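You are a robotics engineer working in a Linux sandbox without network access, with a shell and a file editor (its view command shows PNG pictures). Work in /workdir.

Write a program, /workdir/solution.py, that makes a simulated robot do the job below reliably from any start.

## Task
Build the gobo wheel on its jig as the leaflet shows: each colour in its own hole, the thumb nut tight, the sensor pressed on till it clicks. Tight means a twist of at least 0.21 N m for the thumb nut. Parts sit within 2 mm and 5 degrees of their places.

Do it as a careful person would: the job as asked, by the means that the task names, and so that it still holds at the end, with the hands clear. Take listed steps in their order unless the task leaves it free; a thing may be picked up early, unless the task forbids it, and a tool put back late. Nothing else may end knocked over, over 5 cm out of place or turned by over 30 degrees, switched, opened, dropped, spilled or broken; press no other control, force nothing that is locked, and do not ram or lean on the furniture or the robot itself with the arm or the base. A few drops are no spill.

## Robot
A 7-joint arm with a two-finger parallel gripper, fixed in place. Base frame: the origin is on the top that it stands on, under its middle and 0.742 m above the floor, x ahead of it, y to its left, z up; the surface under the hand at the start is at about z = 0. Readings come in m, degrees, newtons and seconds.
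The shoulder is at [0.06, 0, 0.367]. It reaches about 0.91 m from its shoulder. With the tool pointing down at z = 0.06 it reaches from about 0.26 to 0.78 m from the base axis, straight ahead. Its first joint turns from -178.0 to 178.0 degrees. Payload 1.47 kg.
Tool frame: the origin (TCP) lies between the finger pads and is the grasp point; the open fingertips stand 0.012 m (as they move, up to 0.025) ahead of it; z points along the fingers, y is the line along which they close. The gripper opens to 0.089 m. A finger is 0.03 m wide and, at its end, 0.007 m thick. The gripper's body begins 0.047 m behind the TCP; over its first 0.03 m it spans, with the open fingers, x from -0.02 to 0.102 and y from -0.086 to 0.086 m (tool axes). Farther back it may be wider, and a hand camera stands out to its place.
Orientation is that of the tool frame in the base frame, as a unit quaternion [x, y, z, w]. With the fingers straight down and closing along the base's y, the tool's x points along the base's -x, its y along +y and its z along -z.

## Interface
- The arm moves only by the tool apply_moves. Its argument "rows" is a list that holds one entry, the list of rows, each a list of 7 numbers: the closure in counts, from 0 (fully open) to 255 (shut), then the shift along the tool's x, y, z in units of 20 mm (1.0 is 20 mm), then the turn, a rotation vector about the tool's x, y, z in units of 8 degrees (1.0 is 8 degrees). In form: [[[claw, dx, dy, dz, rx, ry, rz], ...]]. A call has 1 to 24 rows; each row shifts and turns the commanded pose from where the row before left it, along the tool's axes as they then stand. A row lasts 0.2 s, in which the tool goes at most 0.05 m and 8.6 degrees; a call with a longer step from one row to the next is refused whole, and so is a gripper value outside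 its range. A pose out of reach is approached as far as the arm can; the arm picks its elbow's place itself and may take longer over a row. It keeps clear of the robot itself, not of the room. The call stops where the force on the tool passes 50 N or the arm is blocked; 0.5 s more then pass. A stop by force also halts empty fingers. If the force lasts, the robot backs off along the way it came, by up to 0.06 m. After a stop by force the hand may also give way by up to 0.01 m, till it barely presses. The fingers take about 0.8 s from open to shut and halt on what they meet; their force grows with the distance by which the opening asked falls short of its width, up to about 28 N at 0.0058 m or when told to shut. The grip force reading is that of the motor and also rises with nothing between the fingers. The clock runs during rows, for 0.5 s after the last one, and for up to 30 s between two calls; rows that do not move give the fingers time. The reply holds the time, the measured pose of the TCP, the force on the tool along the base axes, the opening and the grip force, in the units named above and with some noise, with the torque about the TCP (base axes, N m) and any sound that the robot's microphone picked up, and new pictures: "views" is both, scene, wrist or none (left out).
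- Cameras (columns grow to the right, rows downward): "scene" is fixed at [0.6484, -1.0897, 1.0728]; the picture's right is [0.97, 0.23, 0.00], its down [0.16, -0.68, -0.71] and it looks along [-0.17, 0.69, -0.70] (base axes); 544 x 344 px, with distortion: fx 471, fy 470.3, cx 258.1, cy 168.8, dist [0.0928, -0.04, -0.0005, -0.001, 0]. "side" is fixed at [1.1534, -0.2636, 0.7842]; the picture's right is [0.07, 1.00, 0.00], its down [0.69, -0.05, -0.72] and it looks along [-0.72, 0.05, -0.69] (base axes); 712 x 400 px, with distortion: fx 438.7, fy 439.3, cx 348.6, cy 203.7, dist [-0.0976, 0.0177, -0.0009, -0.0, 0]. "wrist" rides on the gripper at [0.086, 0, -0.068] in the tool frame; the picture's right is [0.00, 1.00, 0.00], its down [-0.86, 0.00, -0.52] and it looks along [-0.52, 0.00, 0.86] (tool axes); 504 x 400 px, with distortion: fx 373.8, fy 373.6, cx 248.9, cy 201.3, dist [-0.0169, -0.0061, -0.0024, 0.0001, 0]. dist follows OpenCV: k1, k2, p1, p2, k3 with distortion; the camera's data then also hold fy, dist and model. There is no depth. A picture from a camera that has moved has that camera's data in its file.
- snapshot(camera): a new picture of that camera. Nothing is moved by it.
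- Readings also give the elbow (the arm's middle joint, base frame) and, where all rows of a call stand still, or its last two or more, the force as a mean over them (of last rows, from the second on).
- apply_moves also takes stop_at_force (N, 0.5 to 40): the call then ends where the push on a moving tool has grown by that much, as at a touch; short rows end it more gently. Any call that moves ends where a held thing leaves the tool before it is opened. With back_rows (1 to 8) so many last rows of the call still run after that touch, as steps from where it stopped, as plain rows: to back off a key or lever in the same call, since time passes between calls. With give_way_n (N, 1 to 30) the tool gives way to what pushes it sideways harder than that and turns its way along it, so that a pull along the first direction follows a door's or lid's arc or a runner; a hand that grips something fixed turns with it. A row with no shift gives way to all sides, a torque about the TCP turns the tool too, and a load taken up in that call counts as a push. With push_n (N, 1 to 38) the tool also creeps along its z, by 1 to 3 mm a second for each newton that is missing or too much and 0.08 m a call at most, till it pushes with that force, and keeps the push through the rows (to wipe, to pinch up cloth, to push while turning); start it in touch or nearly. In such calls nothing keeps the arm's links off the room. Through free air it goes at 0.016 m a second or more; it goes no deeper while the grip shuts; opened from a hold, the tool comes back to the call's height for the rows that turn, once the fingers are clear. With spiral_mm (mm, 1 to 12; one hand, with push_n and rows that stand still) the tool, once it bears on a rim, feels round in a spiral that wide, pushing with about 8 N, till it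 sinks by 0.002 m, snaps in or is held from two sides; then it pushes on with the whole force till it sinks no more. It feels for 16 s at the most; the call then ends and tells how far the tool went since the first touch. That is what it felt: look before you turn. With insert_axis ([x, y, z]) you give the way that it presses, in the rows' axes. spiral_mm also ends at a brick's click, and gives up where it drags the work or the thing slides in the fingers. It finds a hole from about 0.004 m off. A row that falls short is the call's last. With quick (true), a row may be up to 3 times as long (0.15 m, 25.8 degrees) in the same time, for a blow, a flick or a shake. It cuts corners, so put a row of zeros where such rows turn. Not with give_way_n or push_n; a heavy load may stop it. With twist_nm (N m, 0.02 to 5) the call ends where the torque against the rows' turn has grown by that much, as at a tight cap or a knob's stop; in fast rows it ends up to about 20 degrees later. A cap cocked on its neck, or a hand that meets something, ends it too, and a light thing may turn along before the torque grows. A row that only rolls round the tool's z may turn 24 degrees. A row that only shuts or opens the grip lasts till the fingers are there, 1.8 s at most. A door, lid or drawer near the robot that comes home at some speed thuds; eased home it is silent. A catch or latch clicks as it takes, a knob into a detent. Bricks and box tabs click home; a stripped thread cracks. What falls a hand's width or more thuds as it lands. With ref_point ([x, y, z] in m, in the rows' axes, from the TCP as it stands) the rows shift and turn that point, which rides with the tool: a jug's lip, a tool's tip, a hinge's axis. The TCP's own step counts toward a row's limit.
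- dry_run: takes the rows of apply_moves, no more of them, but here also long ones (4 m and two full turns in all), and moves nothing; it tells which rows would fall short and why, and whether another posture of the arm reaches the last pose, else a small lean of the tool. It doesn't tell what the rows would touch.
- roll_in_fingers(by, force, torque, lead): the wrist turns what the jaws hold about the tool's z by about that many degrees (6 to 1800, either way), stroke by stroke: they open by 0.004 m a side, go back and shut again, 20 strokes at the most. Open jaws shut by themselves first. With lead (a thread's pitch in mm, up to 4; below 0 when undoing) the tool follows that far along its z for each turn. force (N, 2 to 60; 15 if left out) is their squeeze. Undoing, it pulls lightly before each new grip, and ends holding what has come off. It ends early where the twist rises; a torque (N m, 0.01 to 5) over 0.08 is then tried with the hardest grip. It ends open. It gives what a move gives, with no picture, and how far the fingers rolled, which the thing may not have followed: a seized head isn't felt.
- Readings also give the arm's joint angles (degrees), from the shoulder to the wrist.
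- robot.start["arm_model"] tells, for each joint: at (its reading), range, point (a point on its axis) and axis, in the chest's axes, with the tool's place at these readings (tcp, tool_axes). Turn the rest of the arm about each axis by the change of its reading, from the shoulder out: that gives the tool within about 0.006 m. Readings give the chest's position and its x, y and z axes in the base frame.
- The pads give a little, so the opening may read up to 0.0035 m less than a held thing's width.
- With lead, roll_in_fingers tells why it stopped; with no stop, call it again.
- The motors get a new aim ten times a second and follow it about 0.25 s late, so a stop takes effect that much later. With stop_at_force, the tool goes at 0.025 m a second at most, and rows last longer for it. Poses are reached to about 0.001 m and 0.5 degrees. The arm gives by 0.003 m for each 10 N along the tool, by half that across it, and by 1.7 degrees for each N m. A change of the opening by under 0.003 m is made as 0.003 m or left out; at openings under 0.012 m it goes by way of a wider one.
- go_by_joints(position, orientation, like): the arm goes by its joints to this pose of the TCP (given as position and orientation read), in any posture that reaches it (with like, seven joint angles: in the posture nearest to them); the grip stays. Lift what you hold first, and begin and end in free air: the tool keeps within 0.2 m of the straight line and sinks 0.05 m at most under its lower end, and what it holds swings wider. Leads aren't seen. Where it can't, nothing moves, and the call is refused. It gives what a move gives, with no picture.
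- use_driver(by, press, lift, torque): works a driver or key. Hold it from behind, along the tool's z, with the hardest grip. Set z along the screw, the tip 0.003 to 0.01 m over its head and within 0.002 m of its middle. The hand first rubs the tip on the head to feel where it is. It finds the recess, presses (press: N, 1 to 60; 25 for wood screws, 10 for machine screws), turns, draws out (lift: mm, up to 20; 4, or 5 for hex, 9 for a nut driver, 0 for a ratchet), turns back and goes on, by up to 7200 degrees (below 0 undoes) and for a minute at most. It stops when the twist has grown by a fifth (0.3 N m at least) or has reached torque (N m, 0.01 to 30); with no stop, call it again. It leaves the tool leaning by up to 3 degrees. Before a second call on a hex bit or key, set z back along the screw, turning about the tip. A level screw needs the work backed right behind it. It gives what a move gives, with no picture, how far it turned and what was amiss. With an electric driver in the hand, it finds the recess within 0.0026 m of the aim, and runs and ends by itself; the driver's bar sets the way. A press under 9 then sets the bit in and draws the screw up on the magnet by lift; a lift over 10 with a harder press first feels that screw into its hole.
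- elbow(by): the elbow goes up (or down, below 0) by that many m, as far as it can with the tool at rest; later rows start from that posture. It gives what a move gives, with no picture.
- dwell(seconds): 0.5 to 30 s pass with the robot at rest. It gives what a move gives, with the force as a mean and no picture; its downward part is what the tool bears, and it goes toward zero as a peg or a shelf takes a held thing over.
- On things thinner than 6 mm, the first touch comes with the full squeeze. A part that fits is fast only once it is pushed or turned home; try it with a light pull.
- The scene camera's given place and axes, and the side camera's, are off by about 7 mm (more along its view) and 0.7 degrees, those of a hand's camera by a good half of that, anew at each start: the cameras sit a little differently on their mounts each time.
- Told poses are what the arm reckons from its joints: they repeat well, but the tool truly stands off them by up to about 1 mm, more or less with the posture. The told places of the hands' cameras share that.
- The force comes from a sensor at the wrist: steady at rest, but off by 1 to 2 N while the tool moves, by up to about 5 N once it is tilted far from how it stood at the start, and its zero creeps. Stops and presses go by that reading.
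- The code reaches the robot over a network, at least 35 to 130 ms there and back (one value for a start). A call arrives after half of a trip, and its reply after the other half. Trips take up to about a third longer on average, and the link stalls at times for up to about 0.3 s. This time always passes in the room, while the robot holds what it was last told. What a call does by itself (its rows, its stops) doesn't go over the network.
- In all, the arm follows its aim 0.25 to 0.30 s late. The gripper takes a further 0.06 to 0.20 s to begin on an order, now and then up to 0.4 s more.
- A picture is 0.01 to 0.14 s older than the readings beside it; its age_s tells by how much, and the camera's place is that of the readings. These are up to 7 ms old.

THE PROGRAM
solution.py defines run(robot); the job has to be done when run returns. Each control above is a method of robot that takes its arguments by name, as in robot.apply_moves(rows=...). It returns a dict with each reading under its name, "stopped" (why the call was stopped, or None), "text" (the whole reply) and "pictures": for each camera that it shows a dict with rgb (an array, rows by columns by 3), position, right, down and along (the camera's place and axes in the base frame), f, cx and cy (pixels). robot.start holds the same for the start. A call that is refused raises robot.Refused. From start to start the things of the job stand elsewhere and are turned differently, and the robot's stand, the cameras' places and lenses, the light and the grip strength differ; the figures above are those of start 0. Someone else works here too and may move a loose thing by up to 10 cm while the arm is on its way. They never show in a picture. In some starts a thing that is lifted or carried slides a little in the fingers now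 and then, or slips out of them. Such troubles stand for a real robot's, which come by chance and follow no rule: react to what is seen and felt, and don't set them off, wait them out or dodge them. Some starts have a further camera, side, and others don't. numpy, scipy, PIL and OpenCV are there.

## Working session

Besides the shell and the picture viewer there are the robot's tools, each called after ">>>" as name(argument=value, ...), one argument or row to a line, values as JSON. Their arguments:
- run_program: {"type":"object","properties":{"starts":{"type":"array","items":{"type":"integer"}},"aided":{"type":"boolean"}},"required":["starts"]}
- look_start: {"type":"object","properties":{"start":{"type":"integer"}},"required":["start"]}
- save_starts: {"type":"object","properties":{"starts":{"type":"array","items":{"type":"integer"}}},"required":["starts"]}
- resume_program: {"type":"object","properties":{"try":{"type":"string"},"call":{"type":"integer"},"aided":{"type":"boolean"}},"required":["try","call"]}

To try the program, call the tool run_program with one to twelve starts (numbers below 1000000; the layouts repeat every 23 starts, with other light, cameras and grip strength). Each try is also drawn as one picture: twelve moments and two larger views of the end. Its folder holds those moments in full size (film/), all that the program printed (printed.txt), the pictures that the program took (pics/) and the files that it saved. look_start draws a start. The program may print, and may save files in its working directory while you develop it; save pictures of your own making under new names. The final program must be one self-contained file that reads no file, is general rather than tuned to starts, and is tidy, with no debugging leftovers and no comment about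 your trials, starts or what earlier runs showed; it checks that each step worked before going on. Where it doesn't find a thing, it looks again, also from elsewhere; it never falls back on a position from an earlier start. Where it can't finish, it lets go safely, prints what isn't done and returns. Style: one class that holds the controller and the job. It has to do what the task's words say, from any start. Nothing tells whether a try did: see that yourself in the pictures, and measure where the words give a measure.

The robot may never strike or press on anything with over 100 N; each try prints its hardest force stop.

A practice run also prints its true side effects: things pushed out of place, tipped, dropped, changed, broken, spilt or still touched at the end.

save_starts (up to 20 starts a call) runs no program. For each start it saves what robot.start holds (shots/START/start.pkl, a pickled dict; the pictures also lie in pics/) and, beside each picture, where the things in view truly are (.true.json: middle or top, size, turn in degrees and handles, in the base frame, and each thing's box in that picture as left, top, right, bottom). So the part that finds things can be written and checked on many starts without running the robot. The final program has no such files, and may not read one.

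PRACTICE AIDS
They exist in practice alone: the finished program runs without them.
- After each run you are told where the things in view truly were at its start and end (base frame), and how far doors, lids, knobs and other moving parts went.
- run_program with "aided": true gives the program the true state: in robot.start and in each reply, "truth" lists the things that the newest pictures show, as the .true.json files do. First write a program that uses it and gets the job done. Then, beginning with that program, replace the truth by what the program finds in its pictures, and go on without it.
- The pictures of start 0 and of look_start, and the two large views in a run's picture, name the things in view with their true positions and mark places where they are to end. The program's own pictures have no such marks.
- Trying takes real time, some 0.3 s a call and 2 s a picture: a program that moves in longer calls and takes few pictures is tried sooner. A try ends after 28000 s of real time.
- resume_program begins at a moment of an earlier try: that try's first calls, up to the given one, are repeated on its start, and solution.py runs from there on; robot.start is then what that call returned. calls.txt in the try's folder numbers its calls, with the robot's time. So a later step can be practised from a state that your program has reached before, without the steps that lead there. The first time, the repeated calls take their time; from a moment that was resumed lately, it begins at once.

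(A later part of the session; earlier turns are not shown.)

```bash
cd /workdir && sed -n 480,720p src/d_job.py; cat src/z_dev.py
```

```text
                    tried.clear()
        raise RuntimeError(f"{name} could not be stood up")

    def pick(self, name):
        """Takes a part from the table; tells whether it can go on the jig as it is held."""
        tried = []
        for _ in range(7):
            if self.wrist_turned_over():
                self.unwind()
            if name not in self.loose or not standing(self.loose[name]) or len(tried) in (2, 5):
                self.recover(name)
            grasp = self.take_up(name, tried)
            if grasp:
                return grasp.direct
        raise RuntimeError(f"{name} could not be gripped")

    def hemmed_in(self, name):
        """Whether the parts that go on the jig before it would leave the hand little room to take a part."""
        if name not in self.loose or apart(self.loose[name], self.jig) > 0.25:
            return False
        fitted, self.fitted = self.fitted, {each: self.seat(each) for each in STEPS[:STEPS.index(name)]}
        cost = min((each.cost for each in self.grasps(name)), default=np.inf)
        self.fitted = fitted
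        return cost > 15

    def make_room(self):
        """Moves those parts away from the jig that the wheel would hem in."""
        for name in STEPS[1:]:
            if self.hemmed_in(name) and self.grasps(name):
                try:
                    self.pick(name)
                    self.set_aside()
                except Slipped:
                    self.recover(name)

    # ------------------------------------------------------------ fitting parts

    def follow_carrier(self, view):
        """Measures the carrier anew, as it has some play on its drive pin."""
        hiding = [moved(place, solid) for name, place in self.fitted.items() if name != "carrier"
                  for solid in PARTS[name].solids]
        if self.held:
            hiding += [moved(self.tool @ self.held.grip, solid) for solid in PARTS[self.held.name].solids]
        views, spots = [covered(view, hiding, 2)], around(self.seat("carrier"), 0.001, 0.001)
        turns = yaws(0.5, yaw_of(self.jig), 8)
        place, _ = best_place(support(views, CARRIER_EDGES, spots, turns), spots, turns)
        self.fitted["carrier"], _ = fit(views, CARRIER_EDGES, place, (1, 1, 0, 0, 0, 2), reaches=(3, 2, 2))

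    def foot_above_seat(self):
        return (self.tool @ self.held.grip)[2, 3] - PARTS[self.held.name].seat[2]

    def lower_onto_seat(self, name):
        """Lines the held part up over its seat and lowers it by feel; true once it sits."""
        hover = (0.017 if name in HOLES else 0.014 if name == "sensor" else ABOVE_SPINDLE - PARTS[name].seat[2])
        poses, costs = self.seat_poses(name, self.held.grip)
        index = self.travel_to_best(poses, costs, lambda pose: raised(pose, hover))
        for attempt in range(4):
            if index is None:
                return False
            view = self.look()
            if not self.check_grip(view):
                return False
            if name in HOLES:
                self.follow_carrier(view)
            poses, costs = self.seat_poses(name, self.held.grip)
            pose, rest = poses[index], resting_height(name, self.held.grip)
            if not np.isfinite(costs[index]):
                index = self.travel_to_best(poses, costs, lambda pose: raised(pose, hover))
                continue
            self.straight(raised(pose, hover - 0.003))
            self.feel(raised(pose, rest - 0.003), 4)
            if self.foot_above_seat() > rest + 0.0025 and attempt:
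                self.follow([self.aim] * 2, push_n=6, spiral_mm=3)
                self.feel(raised(pose_of(self.aim), -self.foot_above_seat() + rest - 0.003), 4)
            if self.foot_above_seat() < rest + 0.0025:
                return True
            self.straight(raised(pose, hover), step=0.01)
        return False

    def sits_right(self, name, view, yaw):
        """Looks, from further sides if need be, whether a part sits where it belongs, and notes the answer."""
        views, sides = [view], [(60, 25), (-60, 25)]
        while views:
            if name in HOLES:
                self.fitted[name] = self.seat(name)
                self.follow_carrier(views[0])
            seat = frame(*self.seat(name)[:3, 3], yaw)
            seen, score = locate(views[0], name, seat, around(seat, 0.005, 0.0005))
            colour = colour_at(views[0], moved(seen, PARTS[name].probe)) / self.white
            if score > 0.4 and apart(seen, seat) < 0.0028 and not (name in HOLES and rules_out(name, colour)):
                self.fitted[name] = seen
                return True
            self.fitted[name] = seat
            views = self.look_at(seat[:3, 3], 0.2, [sides.pop()]) if sides else []
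        self.loose[name] = self.fitted.pop(name)
        return False

    def all_sit_right(self, names):
        view = (self.look_at(self.jig[:3, 3] + [0, 0, 0.07], 0.24, [(0, 25)]) or [self.look()])[0]
        return all([self.sits_right(name, view, yaw_of(self.fitted[name])) for name in names])

    def square_carrier(self):
        """Turns the carrier to the middle of its play on the drive pin."""
        width, tips, turns = PARTS["carrier"].grips[0]
        for _ in range(4):
            self.set_jaws(width + 0.008)
            poses = [grasp_pose(self.fitted["carrier"], width, tips, turn, 0) for turn in turns]
            costs = self.crowding(poses, width + 0.008, "carrier", least=0.0)
            index = self.travel_to_best(poses, costs, lambda pose: raised(pose, 0.04))
            if index is None:
                return
            self.follow_carrier(self.look())
            askew = wrapped(yaw_of(self.fitted["carrier"]) - yaw_of(self.jig))
            if abs(askew) < 0.7:
                return
            pose = np.r_[self.jig[:2, 3], poses[index][2:]]
            if not self.feel(pose):
                self.set_jaws(0)
                self.follow([frame(*self.jig[:2, 3], yaw=-askew) @ frame(*-self.jig[:2, 3]) @ self.aim])
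                self.set_jaws(width + 0.008)
                turn = self.jig @ frame(yaw=-askew) @ np.linalg.inv(self.jig)
                self.fitted = {name: turn @ place for name, place in self.fitted.items()}
            self.rise(0.04)

    def tighten_nut(self):
        """Runs the nut down the spindle; true if the twist rose past what is asked only at the thread's end."""
        width, self.held, rolled = self.held.width, None, 0.0
        self.set_jaws(width + 0.008)
        self.straight(grasp_pose(self.jig @ frame(z=0.106), width, 0.004, yaw_of(self.aim) - yaw_of(self.jig), 0))
        for _ in range(8):
            self.take(self.robot.roll_in_fingers(by=720, force=20, torque=NUT_TORQUE, lead=NUT_PITCH))
            rolled += abs(self.reply["fingers rolled"])
            if self.reply["stopped"]:
                break
        tight = "rose to the torque" in str(self.reply["stopped"])
        if tight and rolled < 0.75 * NUT_TRAVEL:
            self.take(self.robot.roll_in_fingers(by=-min(rolled + 180, 1800), force=20, torque=2 * NUT_TORQUE,
                                                 lead=-NUT_PITCH))
            tight = False
        self.set_jaws(width + 0.012)
        self.rise(0.036)
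        return tight

    def press_sensor(self):
        """Presses on the sensor with the shut fingertips, harder and harder; true once it has clicked."""
        top = self.fitted["sensor"] @ frame(*2 * PARTS["sensor"].middle)
        poses = np.array([grasp_pose(top, 0.0, 0.0, *each) for each in product(range(0, 360, 90), (0, -12, -22))])
        costs = self.crowding(poses, 0.0, "sensor") - poses[:, 4] + np.abs(wrapped(poses[:, 3] - yaw_of(self.aim))) / 45
        self.set_jaws(0)
        index = self.travel_to_best(poses, costs, lambda pose: raised(pose, 0.03))
        if index is None:
            return False
        pose = poses[index]
        self.straight(raised(pose, 0.008))
        self.heard.clear()
        self.feel(raised(pose, -0.003), 4)
        for force in (15, 25, 32, 38):
            if not self.clicked():
                self.follow([self.aim] * 4, push_n=force)
        self.straight(raised(pose, 0.036), step=0.012)
        return self.clicked()

    def clicked(self):
        return any(word in sound for sound in self.heard for word in ("snap", "click"))

    def fit_part(self, name):
        """One attempt to bring a part from the table to its seat; one that goes astray is stood on the table again."""
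        try:
            if not (self.pick(name) and self.lower_onto_seat(name)):
                self.set_aside()
                return
        except Slipped:
            self.recover(name)
            return
        if name == "nut":
            if self.tighten_nut():
                self.fitted[name] = self.seat(name)
                return
            self.loose[name] = self.seat(name)
        else:
            yaw = yaw_of(self.let_go())
            if self.sits_right(name, self.look(), yaw):
                if name == "sensor" and not any(self.press_sensor() for _ in range(3)):
                    self.loose[name] = self.fitted.pop(name)
                    raise RuntimeError("the sensor did not click")
                return
        self.recover(name)

    def to_do(self):
        return [name for name in STEPS if name not in self.fitted]

    def build(self):
        self.unwind()
        self.study_table()
        attempts = Counter()
        while self.to_do():
            name = self.to_do()[0]
            attempts[name] += 1
            if attempts[name] > 8:
                raise RuntimeError(f"{name} could not be fitted")
            if name == "carrier":
                self.make_room()
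            if name == "disc":
                if not self.all_sit_right(GOBO_STEPS):
                    continue
                self.square_carrier()
            self.fit_part(name)
        if not self.all_sit_right([*GOBO_STEPS, "nut", "sensor"]):
            raise RuntimeError("the finished wheel does not look right")

    def stand_down(self):
        """Puts down what the hand still holds, and takes the hand clear."""
        with suppress(RuntimeError, Slipped, self.robot.Refused):
            if self.held:
                self.set_aside()
        with suppress(Slipped, self.robot.Refused):
            if self.held:
                self.feel(raised(pose_of(self.aim), -self.tool[2, 3]), 4)
                self.let_go()
        with suppress(self.robot.Refused):
            self.rise(max(0.25 - self.tool[2, 3], 0))

    def run(self):
        try:
            self.build()
            print("The gobo wheel is built.")
        except (RuntimeError, self.robot.Refused) as trouble:
            print(f"Stopped: {trouble}. Not done: {', '.join(self.to_do())}.")
        finally:
            self.stand_down()


def run(robot):
    GoboWheelBuilder(robot).run()


# ---- development instrumentation (not in the final program)
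import pickle as _pk, time as _time, functools as _ft
np.set_printoptions(precision=4, suppress=True, linewidth=220)
_B = GoboWheelBuilder
import builtins as _bi
_TR = []
def print(*a):
    _TR.append(" ".join(map(str, a)))
    if str(a[0]).startswith(("Stopped", "The gobo", "LOST")): _bi.print(*a)
_LOG = []
def _f(x):
    if isinstance(x, np.ndarray) and x.shape == (4, 4):
        return "<%.1f %.1f %.1f y%.1f t%.1f>" % (*(x[:3, 3] * 1000), yaw_of(x), np.degrees(np.arccos(np.clip(x[2, 2], -1, 1))))
    if isinstance(x, np.ndarray) and x.shape == (5,):
        return "(%.1f %.1f %.1f y%.1f t%.1f tw%.0f)" % (*(x[:3] * 1000), x[3], x[4], about_arm(x)[3])
    if isinstance(x, SimpleNamespace):
        return "view" if hasattr(x, "rgb") else "{" + " ".join(f"{k}={_f(v)}" for k, v in vars(x).items() if k not in ("view", "tool")) + "}"
    if isinstance(x, float): return "%.4f" % x
    if isinstance(x, (list, tuple)) and len(x) > 4: return f"[{len(x)}]"
    if isinstance(x, (list, tuple)): return "[" + " ".join(map(_f, x)) + "]"
    return str(x)[:150]
def _trace(name, after=None):
    inner = getattr(_B, name, None)
    if inner is None: return
    def outer(self, *a, **k):
        t0 = _time.process_time()
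        r = inner(self, *a, **k)
        print("%6.1f" % self.reply["time_s"], name, *[_f(x) for x in a if not callable(x)], "->", _f(r), after(self) if after else "", "cpu%.1f" % (_time.process_time() - t0))
        return r
    setattr(_B, name, outer)
_pos = lambda s: _f(pose_of(s.tool)) + " F" + str(s.reply["contact_force"]) + " o%.1f" % (s.opening * 1000)
_trace("travel", lambda s: "q" + str([round(q) for q in s.reply["joint angles"]]))
_trace("feel", lambda s: _pos(s) + (" foot%.1f" % (s.foot_above_seat() * 1000) if s.held else ""))
for _n in ("note_grip", "check_grip"): _trace(_n, lambda s: _f(s.held) + " o%.1f" % (s.opening * 1000))
_trace("follow_carrier", lambda s: _f(np.linalg.inv(s.jig) @ s.fitted["carrier"]))
_trace("study_table", lambda s: f"jig {_f(s.jig)} mount {s.mount[:3,3]*1000} {Rotation.from_matrix(s.mount[:3,:3]).as_rotvec(degrees=True)} white {s.white}\n" + " ".join(f"{n}{_f(p)}" for n, p in s.loose.items()))
for _n in ("find_parts", "search", "take_up", "set_aside", "lower_onto_seat", "let_go", "sits_right", "unwind", "recover", "examine", "take_fallen", "tighten_nut", "press_sensor", "all_sit_right", "square_carrier", "fit_part", "hemmed_in"): _trace(_n)
_locate = locate
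def locate(view, name, place, span):
    r = _locate(view, name, place, span); print("   locate", name, (r[0][:2, 3] - place[:2, 3]) * 1000, "%.1f %.2f" % (wrapped(yaw_of(r[0]) - yaw_of(place)), r[1])); return r
_lh = locate_held
def locate_held(view, name, place, tool, white):
    r = _lh(view, name, place, tool, white); print("   HELD", name, (r[:3, 3] - place[:3, 3]) @ tool[:3, :3] * 1000, "%.1f" % (np.degrees(np.arccos(min(1, r[:3, 2] @ place[:3, 2]))))); return r
_ff = find_fallen
def find_fallen(views, name, spots, step, *a):
    t0 = _time.process_time(); r = _ff(views, name, spots, step, *a); top = []
    for p, s in r:
        if len(top) < 3 and all(apart(p, q) > .008 or p[:3, 2] @ q[:3, 2] < .8 for q, _ in top): top.append((p, s))
    print("   fallen", name, len(views), step, *["%s %.2f" % (_f(p), s) for p, s in top], "cpu%.0f" % (_time.process_time() - t0)); return r
_route = _B.route
def _route2(self, goal):
    w = _route(self, goal)
    if w is not None and self.held: print("   WAY", len(w), "%.3f" % max(p[2] for p in w))
    return w
_B.route = _route2
_look = _B.look
def _look2(self):
    v = _look(self)
    _LOG.append(dict(t=self.reply["time_s"], pic={**self.reply["pictures"]["wrist"], "rgb": cv2.imencode(".jpg", np.uint8(self.reply["pictures"]["wrist"]["rgb"]), [cv2.IMWRITE_JPEG_QUALITY, 95, cv2.IMWRITE_JPEG_SAMPLING_FACTOR, cv2.IMWRITE_JPEG_SAMPLING_FACTOR_444])[1]}, tool=self.tool, opening=self.opening, mount=self.mount, truth=self.reply.get("truth"),
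                     held=self.held and {k: x for k, x in vars(self.held).items() if k != "view"}, loose=dict(self.loose), fitted=dict(self.fitted), jig=self.jig, leaflet=self.leaflet, white=self.white, note=getattr(self, 'note', None)))
    return v
_B.look = _look2
_take = _B.take
def _take2(self, reply, aim=None):
    if reply.get("heard"): print("   HEARD", reply["heard"], reply["time_s"])
    if reply.get("stopped") and "as much as was asked" not in reply["stopped"]: print("   STOPPED", reply["stopped"], reply["time_s"])
    if "elbow" in reply["text"][:60]: print("   ELBOW", reply["time_s"], reply["joint angles"])
    if "fingers rolled" in reply: print("   ROLLED", reply["fingers rolled"], reply["position"])
    name = self.held and self.held.name
    try: return _take(self, reply, aim)
    except Slipped:
        print("LOST", name, reply["time_s"], reply["position"]); raise
_B.take = _take2
def _main(b): b.run()
#EXTRA
def run(robot):
    b = GoboWheelBuilder(robot)
    try:
        _main(b)
    finally:
        if _LOG: _LOG[-1].update(heights=b.heights, bare=b.bare)
        _pk.dump(_LOG, open("log.pkl", "wb")); open("trace.txt", "w").write("\n".join(_TR) + "\n")
```

```bash
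cd /workdir && cat src/c_plan.py
```

```text
# ---------------------------------------------------------------- room for the hand

SHOULDER = np.array([0.06, 0.0, 0.367])
UPPER_ARM, FOREARM, WRIST_OFFSET, WRIST_TO_TCP = 0.298, 0.351, 0.076, 0.247
WRIST_RADIUS, FOREARM_RADIUS = 0.055, 0.065
MOST_TWIST = 160.0


def bearing(point):
    """Distance and direction of a point from the arm's first axis."""
    x, y = point[0] - SHOULDER[0], point[1] - SHOULDER[1]
    return np.hypot(x, y), np.degrees(np.arctan2(y, x))


def pose_at(radius, direction, z, twist=0.0, tilt=0.0):
    """A hand pose about the arm's first axis; with no twist the camera is on the far side."""
    return np.array([*(SHOULDER[:2] + polar(radius, direction)), z, direction + twist, tilt])


def about_arm(pose):
    radius, direction = bearing(pose)
    return np.array([radius, direction, pose[2], wrapped(pose[3] - direction), pose[4]])


def pose_of(tool):
    return np.array([*tool[:3, 3], yaw_of(tool), np.degrees(np.arcsin(tool[2, 0]))])


def raised(pose, by):
    return pose + [0, 0, by, 0, 0]


def drawn_back(pose, by):
    return pose - np.r_[by * hand_frame(pose)[:3, 2], 0, 0]


def looking_at(point, distance, twist, tilt):
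    """The hand pose from which the wrist camera has a point a little above the picture's middle."""
    pose = np.array([0, 0, 0, bearing(point)[1] + twist, tilt])
    pose[:3] = point - moved(hand_frame(pose), WRIST_CAMERA + distance * np.array([-0.42, 0, 0.91]))
    return pose


def between(start, end, shift, turn):
    """The frames, in steps no longer than given, of a straight move."""
    change = np.linalg.inv(start) @ end
    change = np.r_[change[:3, 3], Rotation.from_matrix(change[:3, :3]).as_rotvec()]
    count = int(max(np.linalg.norm(change[:3]) / shift, np.degrees(np.linalg.norm(change[3:])) / turn)) + 1
    return [start @ nudge(change * (i + 1) / count) for i in range(count)]


def swing(poses, shift, turn):
    """The poses, in steps no longer than given, of a swing about the arm's first axis."""
    steps = []
    for start, end in zip(poses, poses[1:]):
        a, b = about_arm(start), about_arm(end)
        change = b - a
        length = np.linalg.norm([change[0], np.radians(change[1]) * max(a[0], b[0]), change[2]])
        count = int(max(length / shift, np.hypot(change[1] + change[3], change[4]) / turn)) + 1
        steps += [pose_at(*(a + change * (i + 1) / count)) for i in range(count)]
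    return np.array(steps)


def skin(xs, ys, zs):
    """Points on the faces of a box, about 12 mm apart."""
    axes = [np.linspace(low, high, int((high - low) / 12) + 2) for low, high in (xs, ys, zs)]
    return np.array([point for point in product(*axes)
                     if any(value in limits for value, limits in zip(point, (xs, ys, zs)))]) * MM


HAND_BODY = np.vstack([skin((-25, 25), (-50, 50), (-90, -47)), skin((72, 108), (-24, 24), (-98, -58)),
                       skin((40, 75), (-8, 8), (-125, -100)), skin((-55, -33), (-20, 20), (-125, -85))])


def hand_points(opening):
    tip, half = fingertip(opening) / MM, opening / 2 / MM
    outline = [(half + out, tip - back) for out, back in
               ((0, 0), (7, 0), (0, 8), (8, 8), (0, 16), (9, 16), (0, 24), (14, 24), (14, 34), (22, 45), (29, 53))]
    outline += [(39 + 0.9 * half, -38)] + [(50 + 0.82 * half, z) for z in (-50, -64, -78, -90)]
    return np.vstack([np.array([(x, side * y, z) for x in np.linspace(-15, 15, 5)
                                for y, z in outline for side in (1, -1)]) * MM, HAND_BODY])


def arm_spheres(tools):
    """Spheres along wrist and forearm for each tool frame, their radii, and which frames are in reach.

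    The arm picks its elbow's place itself, so the forearm is taken swung out to either side.
    """
    axis = tools[:, :3, 2]
    wrist = tools[:, :3, 3] - WRIST_TO_TCP * axis
    outward = (wrist - SHOULDER) * [1, 1, 0]
    joint = wrist - WRIST_OFFSET * unit(outward - (outward * axis).sum(1, keepdims=True) * axis)
    span = np.linalg.norm(joint - SHOULDER, axis=1, keepdims=True)
    along = (joint - SHOULDER) / span
    upward = unit([0, 0, 1] - along[:, 2:] * along)
    foot = (span ** 2 + UPPER_ARM ** 2 - FOREARM ** 2) / (2 * span)
    bend = np.sqrt(np.maximum(UPPER_ARM ** 2 - foot ** 2, 0))
    centres = [tools[:, :3, 3] - back * axis for back in (0.115, 0.15, 0.19, 0.23, 0.27)]
    for side in (-0.7, 0, 0.7):
        elbow = SHOULDER + foot * along + bend * unit(upward + side * np.cross(along, upward))
        swung = joint + 0.04 * side * np.cross(along, upward)
        centres += [swung + share * (elbow - swung) for share in (0, 0.2, 0.4, 0.6)]
    twist = wrapped(np.degrees(np.arctan2(tools[:, 1, 0], tools[:, 0, 0]) - np.arctan2(*outward.T[1::-1])))
    in_reach = (span[:, 0] < UPPER_ARM + FOREARM - 0.004) & (np.abs(twist) < MOST_TWIST) & (
        np.linalg.norm(outward, axis=1) > 0.2)
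    return np.stack(centres, 1), np.repeat([WRIST_RADIUS, FOREARM_RADIUS], [5, 12]), in_reach


def gaps(poses, points, solids, heights):
    """For each hand pose: its gap to each solid and to the table, its depth in unknown space, its reach.

    The robot's own solids come first; the arm itself keeps its forearm off those.
    Thin plates are thickened downward, so that they can't pass between the hand's points.
    """
    tools = np.array([hand_frame(pose) for pose in poses])
    centres, radii, in_reach = arm_spheres(tools)
    cloud = np.concatenate([points @ tools[:, :3, :3].transpose(0, 2, 1) + tools[:, None, :3, 3], centres], 1)
    radii = np.r_[np.zeros(len(points)), radii]
    solids = STAND_SOLIDS + solids
    result = np.full((len(poses), len(solids) + 1), 0.05)
    for k, (column, corners) in enumerate(zip(result.T, solids)):
        corners = np.vstack([corners, corners - [0, 0, max(0.014 - np.ptp(corners[:, 2]), 0)]])
        near = ((cloud > corners.min(0) - 0.05 - radii[:, None])
                & (cloud < corners.max(0) + 0.05 + radii[:, None])).all(2)
        near &= (radii < FOREARM_RADIUS) | (k >= len(STAND_SOLIDS))
        which, point = np.nonzero(near)
        planes = ConvexHull(corners).equations
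        np.minimum.at(column, which, (cloud[near] @ planes[:, :3].T + planes[:, 3]).max(1) - radii[point])
    lowest = cloud[..., 2] - radii
    result[:, -1] = lowest.min(1)
    unknown = sample(np.float32(heights), (cloud[..., :2] - REACH[0]) / MAP_CELL)
    return result, np.maximum(unknown - np.maximum(lowest, 0.015), 0).max(1), in_reach


def ways(start, goal):
    """Ways from one hand pose to another, the lowest and most direct first."""
    def leads(pose, z):
        above = raised(pose, max(z - pose[2], 0))
        radius, direction, height, twist, tilt = about_arm(above)
        easy = pose_at(np.clip(radius, 0.33, 0.62), direction, height, twist, np.clip(tilt, -12, 12))
        return [[above]] if np.allclose(easy[[0, 1, 4]], above[[0, 1, 4]]) else [[above], [easy], [above, easy]]

    yield [start, goal]
    for z in (0.08, 0.1, 0.115, 0.13, 0.145, 0.16, 0.19, 0.23, 0.28, 0.34, 0.42):
        if z > min(start[2], goal[2]):
            for out, back in product(leads(start, z), leads(goal, z)):
                yield [start, *out, *back[::-1], goal]


def grasp_pose(place, width, tips, turn, tilt):
    """The hand pose that takes a standing part; a leaning hand meets it with its fingers' low corners."""
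    pose = np.array([0, 0, 0, yaw_of(place) + turn, tilt])
    off_middle = -11 * MM * np.clip(tilt / 30, -1, 1)
    height = tips + (15 * MM - abs(off_middle)) * abs(np.sin(np.radians(tilt)))
    pose[:3] = place[:3, 3] + [0, 0, height] - moved(hand_frame(pose), [off_middle, 0, fingertip(width)])
    return pose


def resting_height(name, grip):
    """How far above its seat a held part comes to bear.

    The nut rests on its thread and the sensor on its catch; fingers that hold a gobo by the rim
    stay above the gobos beside it.
    """
    tips = moved(np.linalg.inv(grip), finger_solids(RIM_GRIP[0])[0])[:, 2].min()
    if name in HOLES and tips > 0.012:
        return 0.019 - tips
    return {"nut": 0.009, "sensor": 0.001}.get(name, 0.0)


TILTS = np.arange(-32, 56)
DOWNWARD = -np.array([hand_frame((0, 0, 0, 0, tilt))[2, :3] for tilt in TILTS]).T


def best_rest(name, grip, hand):
    """How a part, held in that way, is put down so that it stays as near upright as the hand's tilt allows.

    It is put on its foot, or else on its side, from where a second turn can bring it onto its foot.
    """
    depth = (moved(grip, PARTS[name].corners) @ DOWNWARD).max(0)
    height = np.maximum(depth, (hand @ DOWNWARD).max(0) + 0.001)
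    lean = np.degrees(np.arccos(np.clip(-grip[:3, 2] @ DOWNWARD, -1, 1)))
    if name == "collar":
        lean = np.minimum(lean, 180 - lean)
    stage, off = np.divmod(lean + 45, 90)
    perched = np.maximum(depth - moved(grip, PARTS[name].middle) @ DOWNWARD - 0.018, 0) * (name == "sensor")
    costs = 20 * stage + np.abs(off - 45) / 6 + np.maximum(np.abs(off - 45) - 14, 0) + (height - depth + 3 * perched) / MM
    best = costs.argmin()
    return SimpleNamespace(tilt=TILTS[best], height=height[best], upright=stage[best] == 0, cost=costs[best])


def pinch(name, closing):
    """For a closing line in a part's axes: how far askew it lies, the width, and the middle of the hold."""
    shape, (x, y, z) = PARTS[name], np.abs(closing)
    if z > 0.7 and name not in PLATES:
        square, width, middle = z, 2 * shape.middle[2], shape.middle
    elif name != "sensor":
        square, width, middle = np.hypot(x, y), shape.grips[0][0], shape.middle + [0, 0, shape.foot[0, 2] / 2]
    elif x > y:
        square, width, middle = x, np.ptp(shape.corners[:, 0]), [-0.0061, 0, 0.007]
    else:
        square, width, middle = y, shape.grips[0][0], shape.middle
    return np.degrees(np.arccos(min(square, 1))), width, middle


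def fallen_grasps(name, place):
    """The ways, the best first, to take a part in any attitude so that it can be put down more upright."""
    found, own_axis = [], place[:2, int(np.hypot(*place[:2, 0]) < 0.7) if name == "sensor" else 2]
    for yaw in np.degrees(np.arctan2(*own_axis[::-1])) + np.arange(0, 360, 10):
        askew, width, middle = pinch(name, np.r_[polar(1.0, yaw + 90), 0] @ place[:3, :3])
        if askew > (4 if name in PLATES else 15 if name == "sensor" else 35):
            continue
        hand, uphill = hand_points(width), place[:3, 2] * place[2, 2] * MM
        depths = [(7, 0), (4.5, 0)] + [(2, 0), (2, 1.2), (2, 2.5)] * int(askew < 8)
        asides = (0,) if name in PLATES else (-11, -6, 0, 6, 11)
        for tilt, aside, (deep, up) in product(TILTS[::3 if name in PLATES else 7], asides, depths):
            pose = np.array([0.0, 0, 0, yaw, tilt])
            pad = moved(hand_frame(pose), [aside * MM, 0, fingertip(width) - deep * MM])
            pose[:3] = moved(place, middle) + up * uphill - pad
            tool = hand_frame(pose)
            if moved(tool, hand)[:, 2].min() > 0.0015:
                rest = best_rest(name, np.linalg.inv(tool) @ place, hand)
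                cost = askew / 3 + abs(aside) / 6 + (7 - deep + up) / 3 + (tilt / 40) ** 2 + (rest.tilt / 40) ** 2
                found.append(SimpleNamespace(pose=pose, width=width, cost=cost + rest.cost))
    return sorted(found, key=lambda each: each.cost)
```

```bash
cd /workdir && ls runs | tail -20; grep -n "ROLLED\|STOPPED\|tighten" runs/019_start116/trace.txt | head -30; sed -n 300,315p runs/019_start116/calls.txt; grep -n -B12 -A6 "ROLLED" runs/019_start116/trace.txt | head -60
```

```text
016_start109
016_start110
016_start111
017_start109
018_start100
019_start112
019_start113
019_start114
019_start115
019_start116
019_start117
019_start118
019_start119
019_start120
019_start121
019_start123
019_start129
020_start112
021_start112
022_start112
281:   ROLLED 720.0 [0.2866, 0.4188, 0.1317]
282:   STOPPED the arm has no room for the strokes 506.0
283:   ROLLED 360.0 [0.2872, 0.4193, 0.131]
284: 508.0 tighten_nut -> False  cpu0.1
325:   STOPPED stopped in row 4: the held thing left the tool; the commanded pose is now the measured one 623.8
353:   STOPPED stopped in row 4: the force on the tool passed its limit at 56 N (the readings are from after the stop); the commanded pose is now the measured one 725.9
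356:   STOPPED stopped in row 4: the held thing left the tool; the commanded pose is now the measured one 727.9
384:   STOPPED stopped in row 5: the held thing left the tool; the commanded pose is now the measured one 833.0
412:   STOPPED stopped in row 4: the force on the tool passed its limit at 99 N (the readings are from after the stop); the commanded pose is now the measured one 933.7
441:   STOPPED stopped in row 4: the force on the tool passed its limit at 93 N (the readings are from after the stop); the commanded pose is now the measured one 1042.4
444:   STOPPED stopped in row 4: the force on the tool passed its limit at 112 N (the readings are from after the stop); the commanded pose is now the measured one 1044.0
473:   STOPPED stopped in row 4: the force on the tool passed its limit at 53 N (the readings are from after the stop); the commanded pose is now the measured one 1152.0
476:   STOPPED stopped in row 4: the held thing left the tool; the commanded pose is now the measured one 1153.7
504:   STOPPED stopped in row 5: the held thing left the tool; the commanded pose is now the measured one 1260.9
532:   STOPPED stopped in row 6: the held thing left the tool; the commanded pose is now the measured one 1368.0
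300 407.3 s dry_run
301 409.7 s apply_moves
302 410.5 s apply_moves
303 411.3 s apply_moves
304 412.7 s apply_moves
305 414.2 s apply_moves
306 415.0 s apply_moves
307 455.9 s roll_in_fingers
308 506.0 s roll_in_fingers
309 507.2 s apply_moves
310 508.0 s apply_moves
311 509.0 s elbow
312 509.1 s dry_run
313 509.3 s dry_run
314 509.4 s dry_run
315 509.5 s dry_run
269- 396.6 find_parts [view] -> {'nut'}  cpu0.3
270- 399.6 travel (373.2 260.5 65.0 y70.0 t0.0 tw30) (373.2 260.5 29.0 y70.0 t0.0 tw30) -> True q[61, 24, -18, 140, 23, 18, -47] cpu0.0
271-   locate nut [-0.3394 -0.2199] 0.0 0.86
272- 403.6 feel (372.8 260.3 29.0 y70.0 t0.0 tw30) -> False (372.8 260.9 29.3 y70.5 t0.0 tw31) F[0.5, 0.1, -0.4] o45.6 cpu0.0
273-   locate nut [-0.4468  0.2236] 0.0 0.84
274- 405.7 note_grip nut 0.0292 <372.8 260.3 0.0 y0.0 t0.0> -> True {name=nut width=0.0292 grip=<-0.5 -0.4 29.5 y70.5 t179.8>} o30.0 cpu0.0
275- 407.0 take_up nut [70.0000] -> {pose=(373.2 260.5 29.0 y70.0 t0.0 tw30) width=0.0292 opening=0.0452 cost=0.1135 direct=True}  cpu0.9
276-   WAY 4 0.146
277- 409.7 travel (287.2 418.7 145.5 y57.6 t0.0 tw-4) (287.2 418.7 126.5 y57.6 t0.0 tw-4) -> True q[83, 19, -21, 127, 12, 35, -5] cpu0.2
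278- 410.5 check_grip view -> True {name=nut width=0.0292 grip=<-0.5 -0.4 29.5 y70.5 t179.8>} o30.0 cpu0.0
279- 412.7 feel (287.2 418.7 132.5 y57.6 t0.0 tw-4) 4 -> True (287.0 419.4 135.7 y57.6 t-0.2 tw-4) F[-0.1, -0.6, 0.2] o29.1 foot9.2 cpu0.0
280- 412.7 lower_onto_seat nut -> True  cpu0.3
281:   ROLLED 720.0 [0.2866, 0.4188, 0.1317]
282-   STOPPED the arm has no room for the strokes 506.0
283:   ROLLED 360.0 [0.2872, 0.4193, 0.131]
284- 508.0 tighten_nut -> False  cpu0.1
285- 509.0 travel (344.0 387.4 356.6 y-28.4 t0.0 tw-82) (344.0 387.4 356.6 y-28.4 t0.0 tw-82) -> False q[118, 36, -57, 125, 45, 43, 176] cpu0.1
286- 509.0 travel (401.2 356.5 330.9 y-28.4 t-15.0 tw-75) (401.2 356.5 330.9 y-28.4 t-15.0 tw-75) -> False q[118, 36, -57, 125, 45, 43, 176] cpu0.1
287- 509.0 travel (283.0 420.5 364.6 y-28.4 t15.0 tw-91) (283.0 420.5 364.6 y-28.4 t15.0 tw-91) -> False q[118, 36, -57, 125, 45, 43, 176] cpu0.1
288- 509.0 travel (351.9 420.2 356.6 y1.6 t0.0 tw-54) (351.9 420.2 356.6 y1.6 t0.0 tw-54) -> False q[118, 36, -57, 125, 45, 43, 176] cpu0.1
289- 509.0 travel (377.3 369.4 438.5 y-28.4 t0.0 tw-78) (377.3 369.4 438.5 y-28.4 t0.0 tw-78) -> False q[118, 36, -57, 125, 45, 43, 176] cpu0.1
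```

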